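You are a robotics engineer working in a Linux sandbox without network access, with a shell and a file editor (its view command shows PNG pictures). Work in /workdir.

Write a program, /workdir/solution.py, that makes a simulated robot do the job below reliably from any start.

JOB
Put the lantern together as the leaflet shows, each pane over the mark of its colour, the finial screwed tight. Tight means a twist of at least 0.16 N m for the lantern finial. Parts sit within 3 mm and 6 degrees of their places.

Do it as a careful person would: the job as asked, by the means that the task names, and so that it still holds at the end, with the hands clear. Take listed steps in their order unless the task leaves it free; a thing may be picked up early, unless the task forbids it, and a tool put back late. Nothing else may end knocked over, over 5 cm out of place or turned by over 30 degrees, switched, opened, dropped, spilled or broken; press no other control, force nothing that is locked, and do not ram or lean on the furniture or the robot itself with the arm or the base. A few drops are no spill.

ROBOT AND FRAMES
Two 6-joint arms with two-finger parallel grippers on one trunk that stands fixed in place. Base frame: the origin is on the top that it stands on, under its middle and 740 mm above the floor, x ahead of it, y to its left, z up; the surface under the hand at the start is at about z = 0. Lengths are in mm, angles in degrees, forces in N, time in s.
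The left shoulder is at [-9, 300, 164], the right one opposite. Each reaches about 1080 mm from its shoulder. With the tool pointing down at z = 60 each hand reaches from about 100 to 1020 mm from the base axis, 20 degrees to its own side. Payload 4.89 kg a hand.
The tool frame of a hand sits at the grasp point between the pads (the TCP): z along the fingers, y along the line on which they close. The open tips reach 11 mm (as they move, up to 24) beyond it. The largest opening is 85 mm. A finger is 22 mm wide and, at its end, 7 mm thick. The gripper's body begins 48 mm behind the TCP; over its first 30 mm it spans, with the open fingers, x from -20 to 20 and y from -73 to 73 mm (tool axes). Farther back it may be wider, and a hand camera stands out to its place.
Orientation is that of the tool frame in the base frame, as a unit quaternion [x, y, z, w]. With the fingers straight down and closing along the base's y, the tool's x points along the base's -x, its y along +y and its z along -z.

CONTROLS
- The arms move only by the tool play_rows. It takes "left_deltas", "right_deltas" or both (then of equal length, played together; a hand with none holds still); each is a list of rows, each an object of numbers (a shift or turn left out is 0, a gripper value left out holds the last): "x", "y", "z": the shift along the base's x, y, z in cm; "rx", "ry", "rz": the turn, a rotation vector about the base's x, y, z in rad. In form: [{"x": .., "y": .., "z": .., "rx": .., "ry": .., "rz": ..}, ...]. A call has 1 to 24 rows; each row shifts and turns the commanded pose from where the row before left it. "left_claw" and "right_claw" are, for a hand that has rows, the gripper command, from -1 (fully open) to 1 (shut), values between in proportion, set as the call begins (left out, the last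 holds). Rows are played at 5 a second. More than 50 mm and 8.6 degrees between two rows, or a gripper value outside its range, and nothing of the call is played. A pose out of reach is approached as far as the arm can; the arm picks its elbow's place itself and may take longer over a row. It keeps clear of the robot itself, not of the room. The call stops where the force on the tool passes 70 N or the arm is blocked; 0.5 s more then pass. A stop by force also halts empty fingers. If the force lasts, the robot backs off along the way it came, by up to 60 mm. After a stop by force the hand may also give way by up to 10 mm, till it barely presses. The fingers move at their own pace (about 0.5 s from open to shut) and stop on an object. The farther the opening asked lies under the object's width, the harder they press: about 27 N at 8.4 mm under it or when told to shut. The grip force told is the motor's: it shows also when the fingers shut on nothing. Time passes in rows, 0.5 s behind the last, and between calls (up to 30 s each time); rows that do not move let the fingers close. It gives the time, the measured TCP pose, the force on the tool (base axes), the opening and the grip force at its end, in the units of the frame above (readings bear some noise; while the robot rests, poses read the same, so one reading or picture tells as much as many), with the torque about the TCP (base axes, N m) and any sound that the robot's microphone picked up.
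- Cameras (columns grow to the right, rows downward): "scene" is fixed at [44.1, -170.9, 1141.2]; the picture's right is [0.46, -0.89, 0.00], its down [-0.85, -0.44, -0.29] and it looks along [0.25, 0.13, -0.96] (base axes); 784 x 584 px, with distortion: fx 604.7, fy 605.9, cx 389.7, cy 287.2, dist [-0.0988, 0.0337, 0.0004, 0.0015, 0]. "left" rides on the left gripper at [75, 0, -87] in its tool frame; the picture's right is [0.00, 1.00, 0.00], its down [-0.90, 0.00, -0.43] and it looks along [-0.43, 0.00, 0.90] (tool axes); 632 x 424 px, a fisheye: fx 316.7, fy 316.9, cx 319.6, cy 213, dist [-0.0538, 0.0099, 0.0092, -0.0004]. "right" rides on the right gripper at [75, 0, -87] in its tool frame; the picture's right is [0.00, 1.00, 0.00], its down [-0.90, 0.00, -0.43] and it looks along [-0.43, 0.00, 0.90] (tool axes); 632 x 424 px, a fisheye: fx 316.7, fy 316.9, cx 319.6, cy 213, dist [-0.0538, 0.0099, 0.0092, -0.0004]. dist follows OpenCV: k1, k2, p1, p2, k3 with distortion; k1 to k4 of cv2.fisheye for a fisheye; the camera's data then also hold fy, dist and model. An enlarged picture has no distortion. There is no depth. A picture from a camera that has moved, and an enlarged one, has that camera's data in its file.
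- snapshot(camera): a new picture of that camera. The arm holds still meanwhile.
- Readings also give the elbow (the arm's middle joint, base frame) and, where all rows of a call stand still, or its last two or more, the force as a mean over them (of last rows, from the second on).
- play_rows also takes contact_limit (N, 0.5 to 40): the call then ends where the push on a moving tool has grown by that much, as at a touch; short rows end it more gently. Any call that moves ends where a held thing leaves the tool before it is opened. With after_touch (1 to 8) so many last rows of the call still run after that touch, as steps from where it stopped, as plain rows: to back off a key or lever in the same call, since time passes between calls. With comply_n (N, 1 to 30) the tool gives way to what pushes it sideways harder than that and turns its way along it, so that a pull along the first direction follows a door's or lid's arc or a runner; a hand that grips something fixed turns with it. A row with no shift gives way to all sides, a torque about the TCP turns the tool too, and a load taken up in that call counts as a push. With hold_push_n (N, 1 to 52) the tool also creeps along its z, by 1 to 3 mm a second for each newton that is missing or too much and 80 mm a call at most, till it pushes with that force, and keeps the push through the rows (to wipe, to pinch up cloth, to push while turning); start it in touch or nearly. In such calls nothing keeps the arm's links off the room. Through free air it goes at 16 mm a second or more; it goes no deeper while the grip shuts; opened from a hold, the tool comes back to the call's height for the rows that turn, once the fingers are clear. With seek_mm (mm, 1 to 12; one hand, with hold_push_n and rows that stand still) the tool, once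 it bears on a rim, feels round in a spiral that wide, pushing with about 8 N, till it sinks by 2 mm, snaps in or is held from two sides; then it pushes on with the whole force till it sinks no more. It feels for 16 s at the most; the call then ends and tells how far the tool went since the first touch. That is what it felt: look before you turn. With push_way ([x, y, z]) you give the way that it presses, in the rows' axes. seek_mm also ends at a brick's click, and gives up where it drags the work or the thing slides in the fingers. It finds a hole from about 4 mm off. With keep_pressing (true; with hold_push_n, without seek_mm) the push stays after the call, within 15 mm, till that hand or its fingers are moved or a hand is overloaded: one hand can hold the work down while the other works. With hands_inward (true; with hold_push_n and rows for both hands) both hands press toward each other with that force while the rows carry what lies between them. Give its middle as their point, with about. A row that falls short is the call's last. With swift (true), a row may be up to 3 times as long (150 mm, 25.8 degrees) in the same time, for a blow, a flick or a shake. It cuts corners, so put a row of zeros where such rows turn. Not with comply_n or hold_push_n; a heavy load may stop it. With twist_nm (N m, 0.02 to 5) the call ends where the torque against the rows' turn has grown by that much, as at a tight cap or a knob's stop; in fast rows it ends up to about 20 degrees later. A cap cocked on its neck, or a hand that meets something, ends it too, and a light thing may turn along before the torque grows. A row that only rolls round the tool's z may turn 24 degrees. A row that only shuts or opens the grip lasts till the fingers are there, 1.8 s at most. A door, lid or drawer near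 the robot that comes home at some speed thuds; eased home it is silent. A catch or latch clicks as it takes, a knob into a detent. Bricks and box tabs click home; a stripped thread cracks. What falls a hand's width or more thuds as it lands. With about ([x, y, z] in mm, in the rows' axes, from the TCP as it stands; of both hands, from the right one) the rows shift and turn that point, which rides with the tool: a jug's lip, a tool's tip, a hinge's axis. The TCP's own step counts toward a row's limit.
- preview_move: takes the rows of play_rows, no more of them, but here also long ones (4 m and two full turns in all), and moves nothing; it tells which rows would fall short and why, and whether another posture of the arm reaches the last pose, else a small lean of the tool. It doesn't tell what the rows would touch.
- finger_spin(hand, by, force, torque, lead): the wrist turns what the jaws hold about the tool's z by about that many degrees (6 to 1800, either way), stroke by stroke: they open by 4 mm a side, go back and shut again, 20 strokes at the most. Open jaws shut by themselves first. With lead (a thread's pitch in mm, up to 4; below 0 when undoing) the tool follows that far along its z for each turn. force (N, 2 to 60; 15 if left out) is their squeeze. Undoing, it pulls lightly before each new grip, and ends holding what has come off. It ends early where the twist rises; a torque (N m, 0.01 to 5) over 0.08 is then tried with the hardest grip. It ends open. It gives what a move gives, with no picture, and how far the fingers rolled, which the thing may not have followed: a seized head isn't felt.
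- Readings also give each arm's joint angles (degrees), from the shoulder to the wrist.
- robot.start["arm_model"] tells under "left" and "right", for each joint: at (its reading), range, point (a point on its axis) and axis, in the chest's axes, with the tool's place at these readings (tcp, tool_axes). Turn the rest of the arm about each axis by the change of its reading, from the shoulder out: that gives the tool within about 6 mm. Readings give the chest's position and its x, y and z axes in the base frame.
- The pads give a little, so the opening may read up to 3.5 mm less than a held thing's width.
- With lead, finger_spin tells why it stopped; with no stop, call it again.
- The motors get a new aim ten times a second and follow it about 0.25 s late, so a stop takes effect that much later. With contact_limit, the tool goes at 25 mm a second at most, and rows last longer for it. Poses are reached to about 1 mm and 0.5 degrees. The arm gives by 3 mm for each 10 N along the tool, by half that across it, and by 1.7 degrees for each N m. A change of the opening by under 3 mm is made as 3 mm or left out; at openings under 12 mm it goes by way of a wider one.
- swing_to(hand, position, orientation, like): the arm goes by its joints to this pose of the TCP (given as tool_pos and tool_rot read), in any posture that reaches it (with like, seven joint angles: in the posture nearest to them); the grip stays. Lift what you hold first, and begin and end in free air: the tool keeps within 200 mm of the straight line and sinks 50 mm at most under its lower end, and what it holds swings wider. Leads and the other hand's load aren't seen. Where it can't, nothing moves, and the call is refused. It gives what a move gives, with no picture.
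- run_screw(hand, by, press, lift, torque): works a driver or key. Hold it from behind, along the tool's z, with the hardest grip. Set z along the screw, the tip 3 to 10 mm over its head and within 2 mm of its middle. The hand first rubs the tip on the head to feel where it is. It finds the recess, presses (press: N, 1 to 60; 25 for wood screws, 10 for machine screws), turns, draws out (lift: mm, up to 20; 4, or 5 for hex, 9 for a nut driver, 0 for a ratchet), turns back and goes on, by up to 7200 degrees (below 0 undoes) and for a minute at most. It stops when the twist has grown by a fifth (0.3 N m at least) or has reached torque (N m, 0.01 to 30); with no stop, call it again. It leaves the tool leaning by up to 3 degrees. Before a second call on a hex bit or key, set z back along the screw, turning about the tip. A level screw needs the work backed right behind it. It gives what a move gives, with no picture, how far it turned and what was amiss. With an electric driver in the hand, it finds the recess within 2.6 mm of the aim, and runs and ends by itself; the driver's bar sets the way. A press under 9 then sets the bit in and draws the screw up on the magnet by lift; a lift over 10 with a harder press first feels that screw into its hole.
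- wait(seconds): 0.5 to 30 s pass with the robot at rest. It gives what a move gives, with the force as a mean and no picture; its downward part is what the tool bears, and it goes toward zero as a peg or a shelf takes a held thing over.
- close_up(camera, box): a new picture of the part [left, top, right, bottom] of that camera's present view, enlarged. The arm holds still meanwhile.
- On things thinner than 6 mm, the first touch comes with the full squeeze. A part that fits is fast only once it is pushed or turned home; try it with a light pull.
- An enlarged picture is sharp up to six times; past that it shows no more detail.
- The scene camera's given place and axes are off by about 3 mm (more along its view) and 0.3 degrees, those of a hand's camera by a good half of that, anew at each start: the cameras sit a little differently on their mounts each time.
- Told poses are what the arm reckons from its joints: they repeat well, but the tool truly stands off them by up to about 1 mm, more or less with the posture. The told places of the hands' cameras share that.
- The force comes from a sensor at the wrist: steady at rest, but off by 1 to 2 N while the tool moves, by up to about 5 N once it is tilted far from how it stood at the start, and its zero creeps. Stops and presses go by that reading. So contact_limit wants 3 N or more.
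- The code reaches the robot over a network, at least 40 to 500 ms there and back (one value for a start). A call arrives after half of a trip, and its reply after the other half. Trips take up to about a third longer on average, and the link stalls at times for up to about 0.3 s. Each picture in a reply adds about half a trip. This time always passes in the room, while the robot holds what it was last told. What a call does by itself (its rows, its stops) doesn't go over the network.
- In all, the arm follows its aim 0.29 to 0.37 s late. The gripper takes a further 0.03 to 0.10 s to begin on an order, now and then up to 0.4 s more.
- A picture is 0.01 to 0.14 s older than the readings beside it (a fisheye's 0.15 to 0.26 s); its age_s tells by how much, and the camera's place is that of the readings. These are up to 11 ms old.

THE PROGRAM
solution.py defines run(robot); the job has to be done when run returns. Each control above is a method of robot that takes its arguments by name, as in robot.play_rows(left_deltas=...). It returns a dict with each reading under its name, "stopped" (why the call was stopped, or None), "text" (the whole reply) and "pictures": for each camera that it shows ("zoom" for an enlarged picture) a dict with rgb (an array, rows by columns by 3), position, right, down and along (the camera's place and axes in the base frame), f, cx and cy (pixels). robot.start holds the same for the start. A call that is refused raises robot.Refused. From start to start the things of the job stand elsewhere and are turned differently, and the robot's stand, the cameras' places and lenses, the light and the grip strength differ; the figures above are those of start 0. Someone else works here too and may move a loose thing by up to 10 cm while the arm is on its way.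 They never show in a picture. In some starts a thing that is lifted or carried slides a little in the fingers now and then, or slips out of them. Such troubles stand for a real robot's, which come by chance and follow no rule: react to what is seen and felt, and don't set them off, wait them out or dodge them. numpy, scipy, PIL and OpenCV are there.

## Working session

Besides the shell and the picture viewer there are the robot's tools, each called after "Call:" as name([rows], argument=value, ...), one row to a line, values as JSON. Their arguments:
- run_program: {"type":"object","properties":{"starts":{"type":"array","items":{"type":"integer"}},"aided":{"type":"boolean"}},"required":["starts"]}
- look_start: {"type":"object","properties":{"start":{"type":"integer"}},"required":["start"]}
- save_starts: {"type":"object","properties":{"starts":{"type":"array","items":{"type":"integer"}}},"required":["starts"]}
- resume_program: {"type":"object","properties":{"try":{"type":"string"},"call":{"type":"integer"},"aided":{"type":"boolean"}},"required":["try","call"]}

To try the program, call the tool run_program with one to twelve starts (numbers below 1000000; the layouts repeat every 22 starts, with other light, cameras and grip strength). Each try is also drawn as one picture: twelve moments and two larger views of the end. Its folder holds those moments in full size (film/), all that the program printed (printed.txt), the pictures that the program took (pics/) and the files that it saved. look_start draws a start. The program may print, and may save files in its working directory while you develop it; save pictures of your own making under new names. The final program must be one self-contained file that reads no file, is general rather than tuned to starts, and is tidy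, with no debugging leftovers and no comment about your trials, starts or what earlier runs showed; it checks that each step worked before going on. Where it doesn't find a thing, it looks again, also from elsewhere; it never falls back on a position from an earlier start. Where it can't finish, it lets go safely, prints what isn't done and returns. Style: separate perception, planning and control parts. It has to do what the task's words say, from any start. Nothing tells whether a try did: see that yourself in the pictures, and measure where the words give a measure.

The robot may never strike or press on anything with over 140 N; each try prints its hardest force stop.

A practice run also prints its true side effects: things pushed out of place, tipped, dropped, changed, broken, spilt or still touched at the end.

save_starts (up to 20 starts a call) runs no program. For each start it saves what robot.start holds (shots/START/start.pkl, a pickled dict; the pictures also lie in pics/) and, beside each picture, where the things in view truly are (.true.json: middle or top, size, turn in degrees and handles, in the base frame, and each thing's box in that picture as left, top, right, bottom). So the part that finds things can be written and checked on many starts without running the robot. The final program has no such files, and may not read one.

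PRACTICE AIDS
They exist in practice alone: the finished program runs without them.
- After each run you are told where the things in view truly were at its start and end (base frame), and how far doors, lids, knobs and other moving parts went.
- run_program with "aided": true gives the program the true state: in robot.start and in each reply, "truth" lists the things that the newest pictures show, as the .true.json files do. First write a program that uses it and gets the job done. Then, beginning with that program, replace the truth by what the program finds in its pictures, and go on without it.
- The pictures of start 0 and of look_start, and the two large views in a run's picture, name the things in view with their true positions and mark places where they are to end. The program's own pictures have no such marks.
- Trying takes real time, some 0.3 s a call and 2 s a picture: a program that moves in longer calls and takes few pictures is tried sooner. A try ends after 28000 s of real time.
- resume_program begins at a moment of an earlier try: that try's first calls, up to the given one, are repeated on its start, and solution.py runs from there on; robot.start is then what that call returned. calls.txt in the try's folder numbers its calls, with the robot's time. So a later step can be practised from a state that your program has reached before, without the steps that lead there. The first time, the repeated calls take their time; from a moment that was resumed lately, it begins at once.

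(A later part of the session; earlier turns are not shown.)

```bash
cd /workdir && cat src/a_geometry.py src/b_parts.py
```

```text
"""Assemble the glazed lantern: cup, candle, eight panes, roof, dome and finial.

Lengths are in mm, angles in degrees; a pose is a 4 x 4 matrix in the base frame.
"""
import collections
import contextlib
import functools
import itertools
import operator
from dataclasses import dataclass, field, replace

import cv2
import numpy as np
from scipy import ndimage
from scipy.spatial import Delaunay
from scipy.spatial.transform import Rotation


# ============================================================================ geometry

UP = np.array([0.0, 0.0, 1.0])


def unit(v):
    v = np.asarray(v, float)
    return v / np.maximum(np.linalg.norm(v, axis=-1, keepdims=True), 1e-9)


def shift(x=0.0, y=0.0, z=0.0):
    pose = np.eye(4)
    pose[:3, 3] = x, y, z
    return pose


def turn(axis, degrees):
    pose = np.eye(4)
    pose[:3, :3] = Rotation.from_euler(axis, degrees, degrees=True).as_matrix()
    return pose


def twist(step):
    """The pose, or poses, of a shift and a rotation vector in degrees: six numbers each."""
    step = np.asarray(step, float)
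    pose = np.zeros(step.shape[:-1] + (4, 4))
    pose[..., :3, :3] = Rotation.from_rotvec(step[..., 3:], degrees=True).as_matrix()
    pose[..., :3, 3] = step[..., :3]
    pose[..., 3, 3] = 1.0
    return pose


def untwist(pose):
    return np.r_[pose[:3, 3], Rotation.from_matrix(pose[:3, :3]).as_rotvec(degrees=True)]


def inverse(pose):
    return np.linalg.inv(pose)


def carry(pose, points):
    """Points given in the frame of a pose (or of each of several), in the outer frame."""
    return np.asarray(points, float) @ np.swapaxes(pose[..., :3, :3], -1, -2) + pose[..., None, :3, 3]


def heading(pose, column=0):
    return np.degrees(np.arctan2(pose[1, column], pose[0, column]))


def lean(pose):
    """The angle between a pose's z axis and the vertical."""
    return np.degrees(np.arccos(np.clip(pose[..., 2, 2], -1.0, 1.0)))


def angle_between(a, b):
    return np.degrees(np.arccos(np.clip(((a[..., :3, :3] * b[..., :3, :3]).sum((-1, -2)) - 1) / 2, -1.0, 1.0)))


def wrap(degrees, period=360.0):
    return (degrees + period / 2) % period - period / 2


def distance(a, b):
    return np.linalg.norm(a[..., :3, 3] - b[..., :3, 3], axis=-1)


def spread(x, y, z):
    return np.stack(np.meshgrid(x, y, z, indexing="ij"), -1).reshape(-1, 3).astype(float)


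def blend(start, goal, step=45.0, angle=8.0):
    """Poses along the straight way from start (left out) to goal."""
    move = goal[:3, 3] - start[:3, 3]
    spin = Rotation.from_matrix(goal[:3, :3] @ start[:3, :3].T).as_rotvec(degrees=True)
    count = int(max(1, np.ceil(np.linalg.norm(move) / step), np.ceil(np.linalg.norm(spin) / angle)))
    share = np.arange(1, count + 1)[:, None] / count
    poses = twist(np.hstack([start[:3, 3] + share * move, share * spin]))
    poses[:, :3, :3] = poses[:, :3, :3] @ start[:3, :3]
    return poses


class Solids:
    """A set of boxes and upright cylinders, for distances and lines of sight."""

    def __init__(self, poses=(), halves=(), rounds=()):
        self.poses = np.reshape(poses, (-1, 4, 4))
        self.halves = np.reshape(halves, (-1, 3)).astype(float)
        self.rounds = np.array(rounds, bool)

    @classmethod
    def box(cls, pose, x, y, z):
        """The box that spans the ranges x, y and z in the frame of the pose."""
        spans = np.array([x, y, z], float)
        return cls(pose @ shift(*spans.mean(1)), np.ptp(spans, axis=1) / 2, [False])

    @classmethod
    def cylinder(cls, pose, radius, z):
        return cls(pose @ shift(z=np.mean(z)), (radius, radius, np.ptp(z) / 2), [True])

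    def __add__(self, other):
        return Solids(np.concatenate([self.poses, other.poses]), np.concatenate([self.halves, other.halves]),
                      np.concatenate([self.rounds, other.rounds]))

    def at(self, pose):
        return Solids(pose @ self.poses, self.halves, self.rounds)

    def rims(self):
        """Points round the bottom and the top of each solid."""
        around = np.radians(np.arange(0, 360, 22.5))
        rings = np.array([(np.cos(a), np.sin(a), z) for a in around for z in (-1, 1)])
        shapes = np.where(self.rounds[:, None, None], rings, np.clip(1.5 * rings, -1, 1))
        return carry(self.poses, shapes * self.halves[:, None]).reshape(-1, 3)

    def _local(self, points):
        return (points.reshape(1, -1, 3) - self.poses[:, None, :3, 3]) @ self.poses[:, :3, :3]

    def _gaps(self, points):
        local = self._local(points)
        gaps = np.abs(local) - self.halves[:, None]
        gaps[self.rounds, :, 0] = np.hypot(local[self.rounds, :, 0], local[self.rounds, :, 1]) - self.halves[self.rounds, :1]
        gaps[self.rounds, :, 1] = -np.inf
        return np.sqrt((np.maximum(gaps, 0.0) ** 2).sum(-1)) + np.minimum(gaps.max(-1), 0.0)

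    def distance(self, points):
        """The distance of each point from the nearest solid, below zero inside one."""
        return self._gaps(points).min(0, initial=np.inf).reshape(points.shape[:-1])

    def top(self, point, radius):
        """The height of the highest solid within a radius of the vertical through a point."""
        tops = self.poses[:, 2, 3] + (np.abs(self.poses[:, 2, :3]) * self.halves).sum(1)
        line = np.c_[np.tile(point[:2], (30, 1)), np.linspace(0, 290, 30)]
        return float(tops[self._gaps(line).min(1) < radius].max(initial=0.0))

    def hide(self, points, eye):
        """Which of the points have a solid between them and the eye."""
        start = self._local(eye)
        way = self._local(points) - start + 1e-9
        ends = (np.array([-1.0, 1.0])[:, None, None, None] * self.halves[:, None] - start) / way
        enter, leave = ends.min(0).max(-1), np.minimum(ends.max(0).min(-1), 1.0)
        flat = (way[..., :2] ** 2).sum(-1)
        nearest = -(start[..., :2] * way[..., :2]).sum(-1) / flat
        chord = nearest ** 2 - ((start[..., :2] ** 2).sum(-1) - self.halves[:, :1] ** 2) / flat
        chord = np.where(self.rounds[:, None], np.sign(chord) * np.sqrt(np.abs(chord)), np.inf)
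        return (np.maximum(np.maximum(enter, nearest - chord), 0.0) < np.minimum(leave, nearest + chord)).any(0)


@dataclass
class Edges:
    """Short pieces of a surface's edges: middles, vectors, the normals on both sides, and which are sharp."""
    points: np.ndarray
    vectors: np.ndarray
    normals: np.ndarray
    sharp: np.ndarray

    @classmethod
    def cut(cls, starts, ends, normals, sharp, spacing):
        counts = np.ceil(np.linalg.norm(ends - starts, axis=1) / spacing).astype(int)
        edge = np.repeat(np.arange(len(counts)), counts)
        vectors = (ends - starts)[edge] / counts[edge, None]
        piece = np.arange(len(edge)) - (np.cumsum(counts) - counts)[edge] + 0.5
        return cls(starts[edge] + piece[:, None] * vectors, vectors, normals[edge], sharp[edge])

    @classmethod
    def skin(cls, rings, spacing=1.5):
        """The edges of the surface through rings of corners, each anticlockwise, from the bottom up."""
        onward = np.roll(rings, -1, axis=1)
        cap = np.broadcast_to(UP, rings[:1].shape)
        faces = np.concatenate([-cap, unit(np.cross(onward[1:] - rings[:-1], rings[1:] - onward[:-1])), cap])
        normals = np.concatenate([np.stack([faces[:-1], faces[1:]], -2),
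                                  np.stack([np.roll(faces, 1, axis=1), faces], -2)[1:-1]])
        sharp = (normals[..., 0, :] * normals[..., 1, :]).sum(-1) < 0.85
        sharp[[0, len(rings) - 1]] = True
        return cls.cut(np.concatenate([rings, rings[:-1]]).reshape(-1, 3), np.concatenate([onward, rings[1:]]).reshape(-1, 3),
                       normals.reshape(-1, 2, 3), sharp.ravel(), spacing)

    @classmethod
    def lathe(cls, profile, facets=72):
        """The edges of a turned part, from its (radius, height) profile; with few facets, radii are apothems."""
        bearings = (np.arange(facets) + 0.5) * 2 * np.pi / facets
        around = np.stack([np.cos(bearings), np.sin(bearings), 0 * bearings], -1) / np.cos(np.pi / facets)
        return cls.skin(np.array([r * around + z * UP for r, z in profile]))

    @classmethod
    def block(cls, x, y, z, spacing=1.0):
        return cls.skin(np.array([[(x, -y, h), (x, y, h), (-x, y, h), (-x, -y, h)] for h in (0, z)], float), spacing)

    @classmethod
    def marking(cls, corners, spacing=1.5):
        """The outline of a flat patch, its corners anticlockwise as seen."""
        corners = np.array(corners, float)
        normal = unit(np.cross(corners[1] - corners[0], corners[2] - corners[1]))
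        return cls.cut(corners, np.roll(corners, -1, axis=0), np.tile(normal, (len(corners), 2, 1)),
                       np.ones(len(corners), bool), spacing)

    def __add__(self, other):
        return Edges(*(np.concatenate(pair) for pair in zip(vars(self).values(), vars(other).values())))

    def __mul__(self, weight):
        return Edges(self.points, self.vectors * weight, self.normals, self.sharp)

    def __getitem__(self, chosen):
        return Edges(*(values[chosen] for values in vars(self).values()))

    def at(self, pose):
        return Edges(carry(pose, self.points), self.vectors @ pose[:3, :3].T, self.normals @ pose[:3, :3].T, self.sharp)

    def facing(self, eye):
        """The pieces that show from there: sharp edges at the front, and the outline."""
        front = ((eye - self.points)[:, None] * self.normals).sum(-1) > 0
        return self[np.where(self.sharp, front.any(1), front[:, 0] != front[:, 1])]


def together(shapes):
    return functools.reduce(operator.add, shapes)


def eightfold(shape):
    """A shape and its copies at every 45 degrees about z."""
    return together(shape.at(turn("z", 45 * k)) for k in range(8))


# ============================================================================ the parts

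PANE_COLOURS = ("red", "yellow", "green", "blue")    # the leaflet's order
MARK_COLOURS = ("green", "blue", "red", "yellow") * 2    # anticlockwise from the frame's x axis
HERE = shift()


@dataclass(eq=False)
class Kind:
    """A kind of thing, in its own frame: the origin under its middle, z up as it is fitted."""
    name: str
    size: tuple    # width, height
    edges: Edges
    paint: dict    # colour: points that show it
    solids: Solids
    core: Solids = field(default_factory=Solids)    # what hides its own edges
    period: float = 0.0    # the turn about z after which it looks the same; 0 for turned parts
    pitches: tuple = (0,)    # how far it can be tipped over and lie still, the usual way first
    blur: float = 0.35    # how far off its edges may show

    def resting(self, pitch):
        """Its pose on the table with its middle over the origin."""
        width, height = self.size
        return shift(z=(width if pitch == 90 else height) / 2) @ turn("y", pitch) @ shift(z=-height / 2)

    def stances(self, fallen=True):
        """The ways in which it can rest there, or just the usual ones, close enough together for a search."""
        step = min(10.0, 700 / max(self.size)) if self.period != 360 else 5.0
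        return np.array([turn("z", yaw) @ self.resting(pitch) for pitch in self.pitches[:None if fallen else 1]
                         for yaw in np.arange(0, 360 if pitch == 90 else self.period or 1, step)])

    def alike(self, pose):
        """The poses in which it rests and looks just as it does in this one."""
        if 45 < lean(pose) < 135:
            return pose[None]
        return np.array([pose @ turn("z", yaw) for yaw in np.arange(0, 360, self.period or 15)])

    def nearest_alike(self, pose, wanted):
        poses = self.alike(pose)
        return poses[angle_between(poses, wanted).argmin()]

    def middle(self, pose):
        return carry(pose, [(0, 0, self.size[1] / 2)])[0]


def inside(radius, low, high):
    """Points spread through an upright cylinder."""
    around = np.radians(np.arange(0, 360, 60))
    return np.array([(radius * np.cos(a + z), radius * np.sin(a + z), z) for z in np.linspace(low, high, 4) for a in around])


def disc(along, across):
    around = np.radians(np.arange(0, 360, 15))
    return Edges.marking(np.stack([along * np.cos(around), across * np.sin(around), 0 * around], -1))


def rectangle(x, y, spacing=1.5):
    return Edges.marking([(x[0], y[0], 0), (x[1], y[0], 0), (x[1], y[1], 0), (x[0], y[1], 0)], spacing)


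def stack(*tiers):
    """Upright cylinders, each given by its radius and its top."""
    return together(Solids.cylinder(HERE, radius, (0, top)) for radius, top in tiers)


def frame_kind():
    posts = eightfold(together(Solids.box(HERE, (57, 67), lips, (24, 116)) for lips in ((16, 27), (-27, -16))))
    spots = spread((41, 51), (-9, 0, 9), [24])
    paint = {colour: np.vstack([carry(turn("z", 45 * k + half), spots) for half in (0, 180)])
             for k, colour in enumerate(MARK_COLOURS[:4])}
    marks = eightfold(rectangle((37, 55), (-15, 15)).at(shift(z=24)))
    return Kind("frame", (160, 116), marks, paint, posts + stack((84, 23), (22.8, 33)), posts, 180)


def roof_kind():
    dots = eightfold(disc(1.95, 2.5).at(shift(52.7, 0, 27.7) @ turn("y", 35.4)))
    edges = Edges.lathe([(72.8, 13.2), (20.7, 50.2)], 8) + dots * 2 + Edges.lathe([(20, 52), (20, 75)])
    paint = np.vstack([inside(30, 15, 40), inside(58, 12, 16)])
    return Kind("roof", (150, 121), edges, {"brass": paint},
                stack((79, 25), (61, 38), (41, 50), (20, 75), (4, 121)), stack((19, 74)), 45)


def leaflet_kind():
    sheet, across = shift(0, -96.3, 0) @ turn("x", 60.5), (-217, 217)
    paint = carry(sheet, spread(np.linspace(-200, 200, 11), np.linspace(10, 295, 8), [0]))
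    solids = (Solids.box(sheet, across, (0, 308), (-4, 6)) + Solids.box(HERE, across, (50, 102), (0, 270))
              + Solids.box(HERE, across, (-25, 50), (0, 125)))
    return Kind("leaflet", (420, 265), rectangle((-210.7, 210.7), (0, 305), 8).at(sheet), {"paper": paint}, solids, period=360)


def rack_kind():
    bars = together(rectangle((-34, 34), bar) for bar in ((-92, -75), (-69, -27), (-21, 21), (27, 69), (75, 92)))
    paint = spread((-28, 0, 28), (-84, -58, -38, -10, 10, 38, 58, 84), [28])
    return Kind("rack", (184, 28), bars.at(shift(z=28)), {"wood": paint},
                Solids.box(HERE, (-34, 34), (-92, 92), (0, 28)), period=180)


def pane_kind(colour):
    edges = Edges.block(20, 2, 91)
    across = np.abs(edges.vectors[:, 1]) > 0
    return Kind(f"{colour} pane", (40, 91), edges[~across] + edges[across] * 5,
                {colour: spread((-15, -5, 5, 15), [0], (80, 90.5, 91))},
                Solids.box(HERE, (-20, 20), (-2, 2), (0, 91)), period=180)


def dome_kind():
    profile = [(12.5, 0), (18.5, 3), (22, 6), (24.4, 10), (25.5, 14), (24.7, 17), (22, 22), (18.9, 26), (14.5, 30), (9.3, 34)]
    skin = Edges.lathe(profile)
    holes = disc(4.55, 4.55).at(shift(z=34)) + disc(4.55, 4.55).at(turn("y", 180))
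    return Kind("dome", (50, 34), skin[~skin.sharp] + holes * 3, {"copper": inside(13, 8, 22)},
                stack((25.5, 24), (17, 34)), pitches=(0, 180), blur=0.7)


FRAME, ROOF, LEAFLET, RACK, DOME = frame_kind(), roof_kind(), leaflet_kind(), rack_kind(), dome_kind()
PANES = {colour: pane_kind(colour) for colour in PANE_COLOURS}
CUP = Kind("cup", (36, 30), Edges.lathe([(18, 0), (18, 30), (14.8, 30)]), {"grey": inside(10, 8, 28)},
           stack((18, 30)), pitches=(0, 90, 180))
CANDLE = Kind("candle", (26, 66), Edges.lathe([(13, 0), (13, 66)]) + Edges.lathe([(0.7, 66), (0.7, 71)]) * 2,
              {"wax": inside(7, 20, 66)}, stack((13, 66)), Solids.cylinder(HERE, 12, (1, 65)), pitches=(0, 90))
FINIAL = Kind("finial", (26, 39.5), Edges.lathe([(12.4, 0), (13, 1.2), (13, 16), (6, 21.5), (8, 28.5), (0.3, 39.5)]),
              {"brass": np.vstack([inside(6, 4, 13), inside(2, 20, 30)])}, stack((13, 18), (8, 39.5)),
              Solids.cylinder(HERE, 12, (1, 16)) + Solids.cylinder(HERE, 5, (16, 31)), pitches=(90, 0))
RACK_SLOTS = np.array([shift(0, y, 12) for y in (-72, -24, 24, 72)])
STEPS = [CUP, CANDLE, *(PANES[colour] for colour in PANE_COLOURS for _ in range(2)), ROOF, DOME, FINIAL]


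@dataclass
class Handling:
    """How a part is held, and where it belongs."""
    pinch: float    # the height at which the pads take it
    width: float    # its width there
    base: Kind    # what it is fitted to
    seat: float    # its height on that
    guide: float    # how far above that it enters its guide
    tilt: float    # how far the hand may lean when fitting it


HANDLING = {CUP: Handling(23, 36, FRAME, 24, 10, 15), CANDLE: Handling(54, 26, FRAME, 29.5, 24.5, 30),
            ROOF: Handling(66, 40, FRAME, 107, 9, 30), DOME: Handling(14, 49, ROOF, 75, 46, 30),
            FINIAL: Handling(12, 26, ROOF, 108.7, 4.8, 0), FRAME: Handling(27, 0, None, 0, 0, 0),
            **dict.fromkeys(PANES.values(), Handling(81, 4, FRAME, 24, 92, 15))}
GROOVE_APOTHEM, SLOT_DEPTH = 62.0, 16.0
THREAD_PITCH, THREAD_LENGTH = 1.25, 7.5


@dataclass(eq=False)
class Thing:
    kind: Kind
    pose: np.ndarray
    carrier: "Thing" = None    # the frame or the rack that it is in
    votes: collections.Counter = field(default_factory=collections.Counter)    # for a pane, what it has looked like

    @property
    def fitted(self):
        return self.carrier is not None and self.carrier.kind is FRAME

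    def solids(self):
        return self.kind.solids.at(self.pose)

    def middle(self):
        return self.kind.middle(self.pose)
```

```bash
cd /workdir && cat src/h_control.py
```

```text
# ============================================================================ control

REAR_PAN = 45.0    # from there on the shoulder is behind its own base, where nothing stands
FOLDED = (-45, 65, 20, 90, 0)    # the other joints, with the hand high over the base


class Setback(Exception):
    """A step that did not go as planned and is worth another attempt."""


class Stuck(Exception):
    """A step that cannot be carried out as things stand."""


class Hands:
    """The robot's controls, in poses instead of rows."""

    def __init__(self, robot):
        self.robot = robot
        self.reading = robot.start

    def pose(self, side):
        pose = shift(*self.reading[f"{side}_tool_pos"])
        pose[:3, :3] = Rotation.from_quat(self.reading[f"{side}_tool_rot"]).as_matrix()
        return pose

    def joints(self, side):
        return np.delete(np.array(self.reading[f"{side}_joint angles"], float), 2)

    def opening(self, side):
        return float(self.reading[f"{side}_width"])

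    def _play(self, side, rows, opening=None, **options):
        if opening is not None:
            options[f"{side}_claw"] = float(np.clip(1 - opening / 42.5, -1, 1))
        self.reading = self.robot.play_rows(**{f"{side}_deltas": rows}, **options)
        return self.reading["stopped"]

    def follow(self, side, poses, opening=None, **options):
        """Takes the tool through the poses and tells why it was stopped, if it was."""
        for batch in np.array_split(poses, (len(poses) + 19) // 20):
            now = self.pose(side)
            batch = np.concatenate([now[None], blend(now, batch[0], 48.0, 8.4), batch[1:]])
            shifts = np.diff(batch[:, :3, 3], axis=0) / 10
            turns = Rotation.from_matrix(batch[1:, :3, :3] @ np.swapaxes(batch[:-1, :3, :3], 1, 2)).as_rotvec()
            rows = [dict(zip(("x", "y", "z", "rx", "ry", "rz"), map(float, row))) for row in np.hstack([shifts, turns])]
            if stopped := self._play(side, (rows + [{}, {}])[:24], opening, **options):
                return stopped
        return None

    def move(self, side, goal, step=20.0, **options):
        return self.follow(side, blend(self.pose(side), goal, step), **options)

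    def swing(self, side, pose, joints):
        """Goes to a pose by the joints, into the posture nearest to the given one."""
        self.reading = self.robot.swing_to(hand=side, position=pose[:3, 3].tolist(), like=np.insert(joints, 2, 0.0).tolist(),
                                           orientation=Rotation.from_matrix(pose[:3, :3]).as_quat().tolist())
        return self.reading["stopped"]

    def grip(self, side, opening):
        self._play(side, [{}] * 4, opening)
        return self.opening(side)

    def spin(self, side, degrees, torque):
        """Screws what is between the fingers in, or out; tells whether the torque was reached."""
        self.reading = self.robot.finger_spin(hand=side, by=degrees, force=15, torque=torque,
                                              lead=float(np.sign(degrees)) * THREAD_PITCH)
        return "torque asked" in (self.reading["stopped"] or "")


class Mover:
    """Moves the arms along planned ways, and notices when a held part is lost."""

    def __init__(self, hands, room):
        self.hands, self.room = hands, room
        self.last_load_at = None

    def planner(self):
        return Planner(self.room, {side: self.hands.joints(side) for side in SIDES})

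    def check(self, stopped):
        load = self.room.load
        if load and self.hands.opening(load.side) < max(1.0, HANDLING[load.thing.kind].width - 8):
            self.room.let_go()
            self.last_load_at = self.hands.pose(load.side)[:3, 3]
            raise Setback("it slipped out of the fingers")
        if stopped:
            raise Setback(stopped)

    def try_to_go(self, side, goal, onward=(), opening=None):
        """Brings an arm into a posture, if there is a way, with the other arm clear of the onward ones too."""
        if opening is not None:
            self.room.hands[side] = hand_balls(opening)
        journey = self.planner().journey(side, goal, onward)
        if journey is None:
            return False
        aside, way = journey
        if len(aside):
            self.check(self.hands.follow(other(side), self.room.arms[other(side)].poses(aside)))
        self.check(self.hands.follow(side, self.room.arms[side].poses(way), opening))
        return True

    def rise(self, side):
        """Lifts a hand over everything; an arm that is bent over backwards comes up and to the front."""
        arm, now, pose = self.room.arms[side], self.hands.joints(side), self.hands.pose(side)
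        if np.abs(arm.joints(pose) - now).max() < 10:
            self.try_to_go(side, arm.joints(shift(z=max(0, 370 - pose[2, 3])) @ pose))
            return
        pan = min(now[0], REAR_PAN)
        for joints in np.array([(now[0], *FOLDED), (pan, *FOLDED), arm.posture(pan, 250, 520)]):
            self.check(self.hands.swing(side, arm.poses(joints), joints))

    def go(self, hold, opening=None):
        """Brings a hand to the upper end of a hold's straight way."""
        for _ in range(2):
            if self.try_to_go(hold.side, hold.postures[-1], hold.postures, opening):
                return
            self.withdraw()
        raise Setback("there is no free way")

    def withdraw(self):
        for side in sorted(SIDES, key=lambda side: -self.hands.joints(side)[0]):
            any(self.try_to_go(side, home) for home in self.planner().homes(side)[:4])

    def slide(self, side, goal, step=15.0):
        self.check(self.hands.move(side, goal, step))

    def feel(self, side, goal, step=3.0):
        """Moves gently towards the goal and tells whether something was touched on the way."""
        stopped = self.hands.move(side, goal, step, contact_limit=5)
        touched = "as much as was asked" in (stopped or "")
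        self.check(None if touched else stopped)
        return touched

    def sink(self, side, goal):
        """Lowers a held part until it rests, giving way where it rubs; tells how far above the goal the tool is."""
        aim, height = shift(z=-3) @ goal, np.inf
        while True:
            touched, before = self.feel(side, aim, 1.1), height
            now = self.hands.pose(side)
            height = now[2, 3] - goal[2, 3]
            if not touched or height < 1.5 or height > before - 1.5:
                return height
            aim = shift(z=-3 - height) @ now

    def hop(self, side, goal):
        """Lifts a part off a rim and brings it over the goal, just as high."""
        raised = shift(z=3) @ self.hands.pose(side)
        self.slide(side, raised)
        self.feel(side, shift(z=raised[2, 3] - goal[2, 3]) @ goal, 1.0)

    @contextlib.contextmanager
    def reaching(self, side, above):
        """Begins at a pose and goes straight back to it, whatever happens below."""
        self.slide(side, above)
        try:
            yield
        finally:
            self.slide(side, above)
```

```bash
cd /workdir && cat src/i_job.py
```

```text
# ============================================================================ the job: looking about

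TALL_THINGS = [LEAFLET, ROOF, FRAME, RACK, RACK]
SMALL_THINGS = [DOME, CANDLE, FINIAL, CUP]
# Out and up, and how far the wrist is pitched, swung and rolled; none of them turns the shoulder.
OUTLOOKS = [(340, 450, 10, 0, 0), (400, 450, -25, 0, 0), (400, 450, 0, 0, 100), (400, 450, 0, 0, -100),
            (280, 560, -10, 25, 0), (280, 560, -10, -25, 0), (520, 400, -45, 0, 0)]
SPOTS = np.array([(x, y, 0) for y in (-280, -560, 0, 280, 560) for x in (200, 450)], float)


class Scout:
    """Takes the cameras to where they can see, and keeps the room up to date."""

    def __init__(self, eyes, mover, room):
        self.eyes, self.mover, self.room = eyes, mover, room

    def _outlooks(self):
        """Moves both hands from one high outlook to the next, and gives what they see."""
        for out, height, pitch, swing, roll in OUTLOOKS:
            moved = []
            for side, arm in self.room.arms.items():
                pan = self.mover.hands.joints(side)[0]
                if self.mover.try_to_go(side, arm.posture(pan, out, height) + (0, 0, 0, pitch, swing, roll or pan)):
                    moved.append(side)
            yield [self.eyes.wide(side) for side in moved]

    def _looks(self, point, side=None, away=190):
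        """Moves a hand, later the other one, from one viewpoint of a point to the next, and names it."""
        side = side or SIDES[int(point[1] < 0)]
        for hand in (side, other(side)):
            for posture in self.mover.planner().viewpoints(hand, point, away):
                if self.mover.try_to_go(hand, posture):
                    yield hand

    def _sweep(self, near=None):
        """Moves the hands all over the table, from a point outward, and gives what they see."""
        for spot in SPOTS if near is None else SPOTS[np.linalg.norm(SPOTS - near, axis=1).argsort()]:
            for side in itertools.islice(self._looks(spot, away=330), 2):
                yield [self.eyes.wide(side)]

    def _gather(self, kinds, round_of_views, fallen=False):
        """Looks until a thing of each of the kinds has been noted; tells which are still missing."""
        missing = list(kinds)
        for views in round_of_views:
            for kind in list(missing):
                if fit := self.eyes.discover(views, kind, fallen=fallen):
                    missing.remove(kind)
                    self.room.things.append(thing := Thing(kind, fit.pose))
                    if kind is RACK:
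                        self.room.things += map(Thing, PANES.values(), fit.pose @ RACK_SLOTS, [thing] * 4)
            if not missing:
                break
        return missing

    def survey(self):
        """Finds the things on the table, and how the cameras sit."""
        for side in SIDES:
            self.mover.rise(side)
        if missing := self._gather(TALL_THINGS, self._outlooks()):
            raise Stuck(f"the {missing[0].name} is not to be seen")
        self.room.outline_table()
        self.calibrate()
        for thing in self.room.all_of(RACK) + self.room.all_of(ROOF):
            self.inspect(thing, 2 if thing.kind is RACK else 1)
        self._gather(SMALL_THINGS, self._sweep())

    def calibrate(self):
        """Calibrates each camera that is not yet, and can get over the lantern."""
        mark = next((roof for roof in self.room.all_of(ROOF) if roof.fitted), self.room.all_of(FRAME)[0])
        for side in SIDES:
            fits = []
            for posture in () if side in self.eyes.corrections else self.mover.planner().viewpoints(side, mark.middle(), 150):
                if self.mover.try_to_go(side, posture, opening=FULL_OPENING) and (fit := self._sight(side, mark)):
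                    fits = [earlier for earlier in fits if distance(earlier.pose, fit.pose) < 12] + [fit]
                if len(fits) == 3:
                    self.eyes.corrections[side], pose = calibration(fits, self.eyes.screen([mark]) + mark.kind.core.at(fit.pose))
                    self.room.relocate(mark, pose)
                    break

    def _sight(self, side, thing):
        """Notes where a thing is, if the hand sees it from where it stands, in its place or moved."""
        fit = self.eyes.measure(side, thing)
        if not fit.good and fit.share > 0.25 and not thing.fitted:
            fit = self.eyes.discover([self.eyes.wide(side)], thing.kind, self.room.group(thing))
        if not (fit and fit.good):
            return None
        fit.pose = thing.kind.nearest_alike(fit.pose, thing.pose)
        self.room.relocate(thing, fit.pose)
        if thing.kind is RACK:
            self.eyes.read_rack(fit.view, thing)
        return fit

    def inspect(self, thing, times=1):
        """Measures a thing from close above, from that many sides."""
        sights = (self._sight(side, thing) for side in itertools.islice(self._looks(thing.middle()), times + 3))
        return any(itertools.islice(filter(None, sights), times - 1, times))

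    def locate(self, side, thing):
        """Measures a thing from where the hand is or, failing that, from elsewhere."""
        looks = itertools.chain([side], self._looks(thing.middle(), side))
        if any(self._sight(hand, thing) for hand in itertools.islice(looks, 6)):
            return
        for without in () if thing.fitted else ([], self.room.group(thing)):
            for views in self._sweep(thing.middle()):
                if fit := self.eyes.discover(views, thing.kind, without):
                    self.room.relocate(thing, thing.kind.nearest_alike(fit.pose, thing.pose))
                    raise Setback(f"the {thing.kind.name} is not where it was")
        raise Stuck(f"the {thing.kind.name} is not to be found")

    def find(self, kind, near):
        """Searches for a part of which no loose one is known."""
        for rack in self.room.all_of(RACK) * 2 if kind in PANES.values() else ():
            self.inspect(rack, 3)
            if self.room.loose(kind):
                return
        if kind in PANES.values() or self._gather([kind], self._sweep(near), fallen=True):
            raise Stuck(f"no {kind.name} is to be found")

    def confirm(self, side, thing):
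        """Whether a part is seen to sit where it was put."""
        for hand in itertools.islice(itertools.chain([side], self._looks(thing.middle(), side)), 7):
            fit = self.eyes.confirm(hand, thing)
            if fit.good and np.linalg.norm(thing.kind.middle(fit.pose) - thing.middle()) < 3 and lean(fit.pose) < 5:
                return True
        return False


# ============================================================================ the job: fitting the parts

ATTEMPTS = 12    # moves and setbacks for one part
FINIAL_TORQUE = 0.24
SOCKET_PLAY = 6.0    # of the shut fingers in the frame's socket
MOST_SLIDE = 18.0    # of a part between the pads
FEELING_PATTERN = [HERE] + [turn("z", bearing) @ shift(out) @ turn("z", -bearing)
                            for out, first in ((1.8, 0), (3.1, 30)) for bearing in first + np.array([0, 180, 120, 300, 240, 60])]


class Fitter:
    """Takes the parts and puts them in their places."""

    def __init__(self, scout, mover, room):
        self.scout, self.mover, self.room = scout, mover, room
        self.hands, self.eyes = mover.hands, scout.eyes

    def make_room(self):
        """Drags the frame by its socket, as little as it takes, if it stands where a shoulder has to pass."""
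        for _ in range(4):
            if not (plan := self.mover.planner().frame_drag()):
                return
            with contextlib.suppress(Setback):
                self._drag(self.room.all_of(FRAME)[0], *plan)

    def _drag(self, frame, hold, drag):
        side, expected = hold.side, frame.pose
        self.mover.go(hold, FULL_OPENING)
        self.scout.locate(side, frame)
        if distance(frame.pose, expected) > 3:
            raise Setback("the frame is not where it was")
        self._return_to(hold)
        self.hands.grip(side, 0)
        tool = frame.pose @ inverse(expected) @ hold.pose @ hold.grip
        with self.mover.reaching(side, hold.lift @ tool):
            if not self.mover.feel(side, tool):
                self.mover.slide(side, shift(*SOCKET_PLAY * unit(drag[:3, 3])) @ drag @ tool, 1.5)
                self.room.relocate(frame, drag @ frame.pose)
                self.mover.slide(side, drag @ tool, 1.5)
                self.mover.slide(side, hold.lift @ drag @ tool)
        self.hands.grip(side, FULL_OPENING)
        self.scout.locate(side, frame)

    def fit(self, kind):
        for _ in range(ATTEMPTS):
            try:
                if self.room.load is None:
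                    self._fetch(kind)
                hold = self.mover.planner().next_hold() or self.mover.planner().next_hold(onward=False)
                if hold is None:
                    raise Stuck(f"there is no place for the {kind.name}")
                self._place(hold)
                if hold.place.final:
                    return
            except Setback as setback:
                print(f"{kind.name}: {setback}")
        raise Stuck(f"the {kind.name} could not be fitted")

    def put_away(self):
        """Sets down what is still held."""
        for _ in range(3):
            with contextlib.suppress(Setback):
                if self.room.load and (hold := self.mover.planner().next_hold(onward=False)):
                    self._place(hold)

    def _fetch(self, kind):
        if not self.room.loose(kind):
            self.scout.find(kind, self.mover.last_load_at)
        self.scout.calibrate()
        move = self.mover.planner().first_move(self.room.loose(kind))
        if move is None:
            self.mover.withdraw()
            for thing in self.room.loose(kind):
                self.scout.inspect(thing.carrier or thing)
            raise Setback("no way to fit it is known")
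        thing, hold = move
        side, width = hold.side, HANDLING[kind].width
        self.mover.go(hold, hold.opening)
        self.scout.locate(side, thing.carrier or thing)
        pose = kind.nearest_alike(thing.pose, hold.pose)
        if thing not in self.room.all_of(kind) or distance(pose, hold.pose) > 7 or angle_between(pose, hold.pose) > 10:
            raise Setback("it is not where it was")
        self._return_to(hold)
        with self.mover.reaching(side, hold.lift @ pose @ hold.grip):
            if self.mover.feel(side, pose @ hold.grip):
                raise Setback("the fingers met something on the way down")
            if not max(1.0, width - 5) < self.hands.grip(side, 0) < width + 4:
                self.hands.grip(side, hold.opening)
                raise Setback("the fingers did not close on it")
            error = untwist(inverse(pose @ hold.grip) @ self.hands.pose(side))
            self.room.take(side, thing, hold.grip @ twist(error * (1, 0, 1, 0, 1, 0)))

    def _return_to(self, hold):
        now, above = self.hands.pose(hold.side), hold.lift @ hold.pose @ hold.grip
        if distance(now, above) > 5 or angle_between(now, above) > 5:
            self.mover.go(hold)

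    def _grip_as_seen(self):
        """The grip on the held part; a pane is seen edge-on there, which tells too little."""
        load = self.room.load
        fit = load.thing.kind not in PANES.values() and self.eyes.in_hand()
        return inverse(fit.pose) @ self.hands.pose(load.side) if fit and fit.good else load.grip

    def _place(self, hold):
        side, thing, pose = hold.side, self.room.load.thing, hold.pose
        handling = HANDLING[thing.kind]
        self.mover.go(hold)
        if base := self.room.all_of(handling.base)[0] if hold.place.final else hold.place.carrier:
            on_base = inverse(base.pose) @ pose
            self.scout.locate(side, base)
            pose = base.pose @ on_base
            if distance(pose, hold.pose) > 5 or angle_between(pose, hold.pose) > 5:
                raise Setback(f"the {base.kind.name} is not where it was")
            self._return_to(hold)
        screwed = hold.place.final and thing.kind is FINIAL
        rest, grip = shift(z=THREAD_LENGTH * screwed) @ pose, self._grip_as_seen()
        guide = handling.guide if hold.place.final else SLOT_DEPTH if base else 0.0
        with self.mover.reaching(side, hold.lift @ pose @ grip):
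            self.mover.feel(side, shift(z=guide + MOST_SLIDE) @ rest @ grip)
            self._seat(side, rest, grip, guide)
            if screwed:
                self._screw()
            self.hands.grip(side, handling.width + NARROW_LEEWAY)
            self.room.let_go(pose, hold.place.carrier)
        if hold.place.final and not self.scout.confirm(side, thing):
            self.room.things.remove(thing)
            raise Setback("it is not seen in its place")

    def _seat(self, side, rest, grip, guide):
        """Lowers the held part into its guide, feeling about for it where the part lands on the rim."""
        inside_guide = min(guide - 2.2, MOST_SLIDE) if guide else MOST_SLIDE
        for count, offset in enumerate(FEELING_PATTERN):
            if count:
                self.mover.hop(side, offset @ rest @ grip)
            if self.mover.sink(side, offset @ rest @ grip) < inside_guide:
                return
            if count % 6 == 0:
                grip = self._grip_as_seen()
                if (self.hands.pose(side) @ inverse(grip))[2, 3] - rest[2, 3] < inside_guide:
                    return
        raise Setback("it does not go home")

    def _screw(self):
        side = self.room.load.side
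        for _ in range(5):
            if self.hands.spin(side, 900, FINIAL_TORQUE):
                return
        raise Stuck("the finial does not get tight")


def run(robot):
    hands, room = Hands(robot), Room(robot.start)
    mover = Mover(hands, room)
    scout = Scout(Eyes(robot, hands, room), mover, room)
    fitter = Fitter(scout, mover, room)
    to_do = list(STEPS)
    try:
        scout.survey()
        fitter.make_room()
        while to_do:
            fitter.fit(to_do[0])
            del to_do[0]
    except (Stuck, Setback, robot.Refused) as trouble:
        print(f"Stopped: {trouble}. Not done: {', '.join(kind.name for kind in to_do)}.")
    with contextlib.suppress(Stuck, Setback, robot.Refused):
        fitter.put_away()
        mover.withdraw()
```

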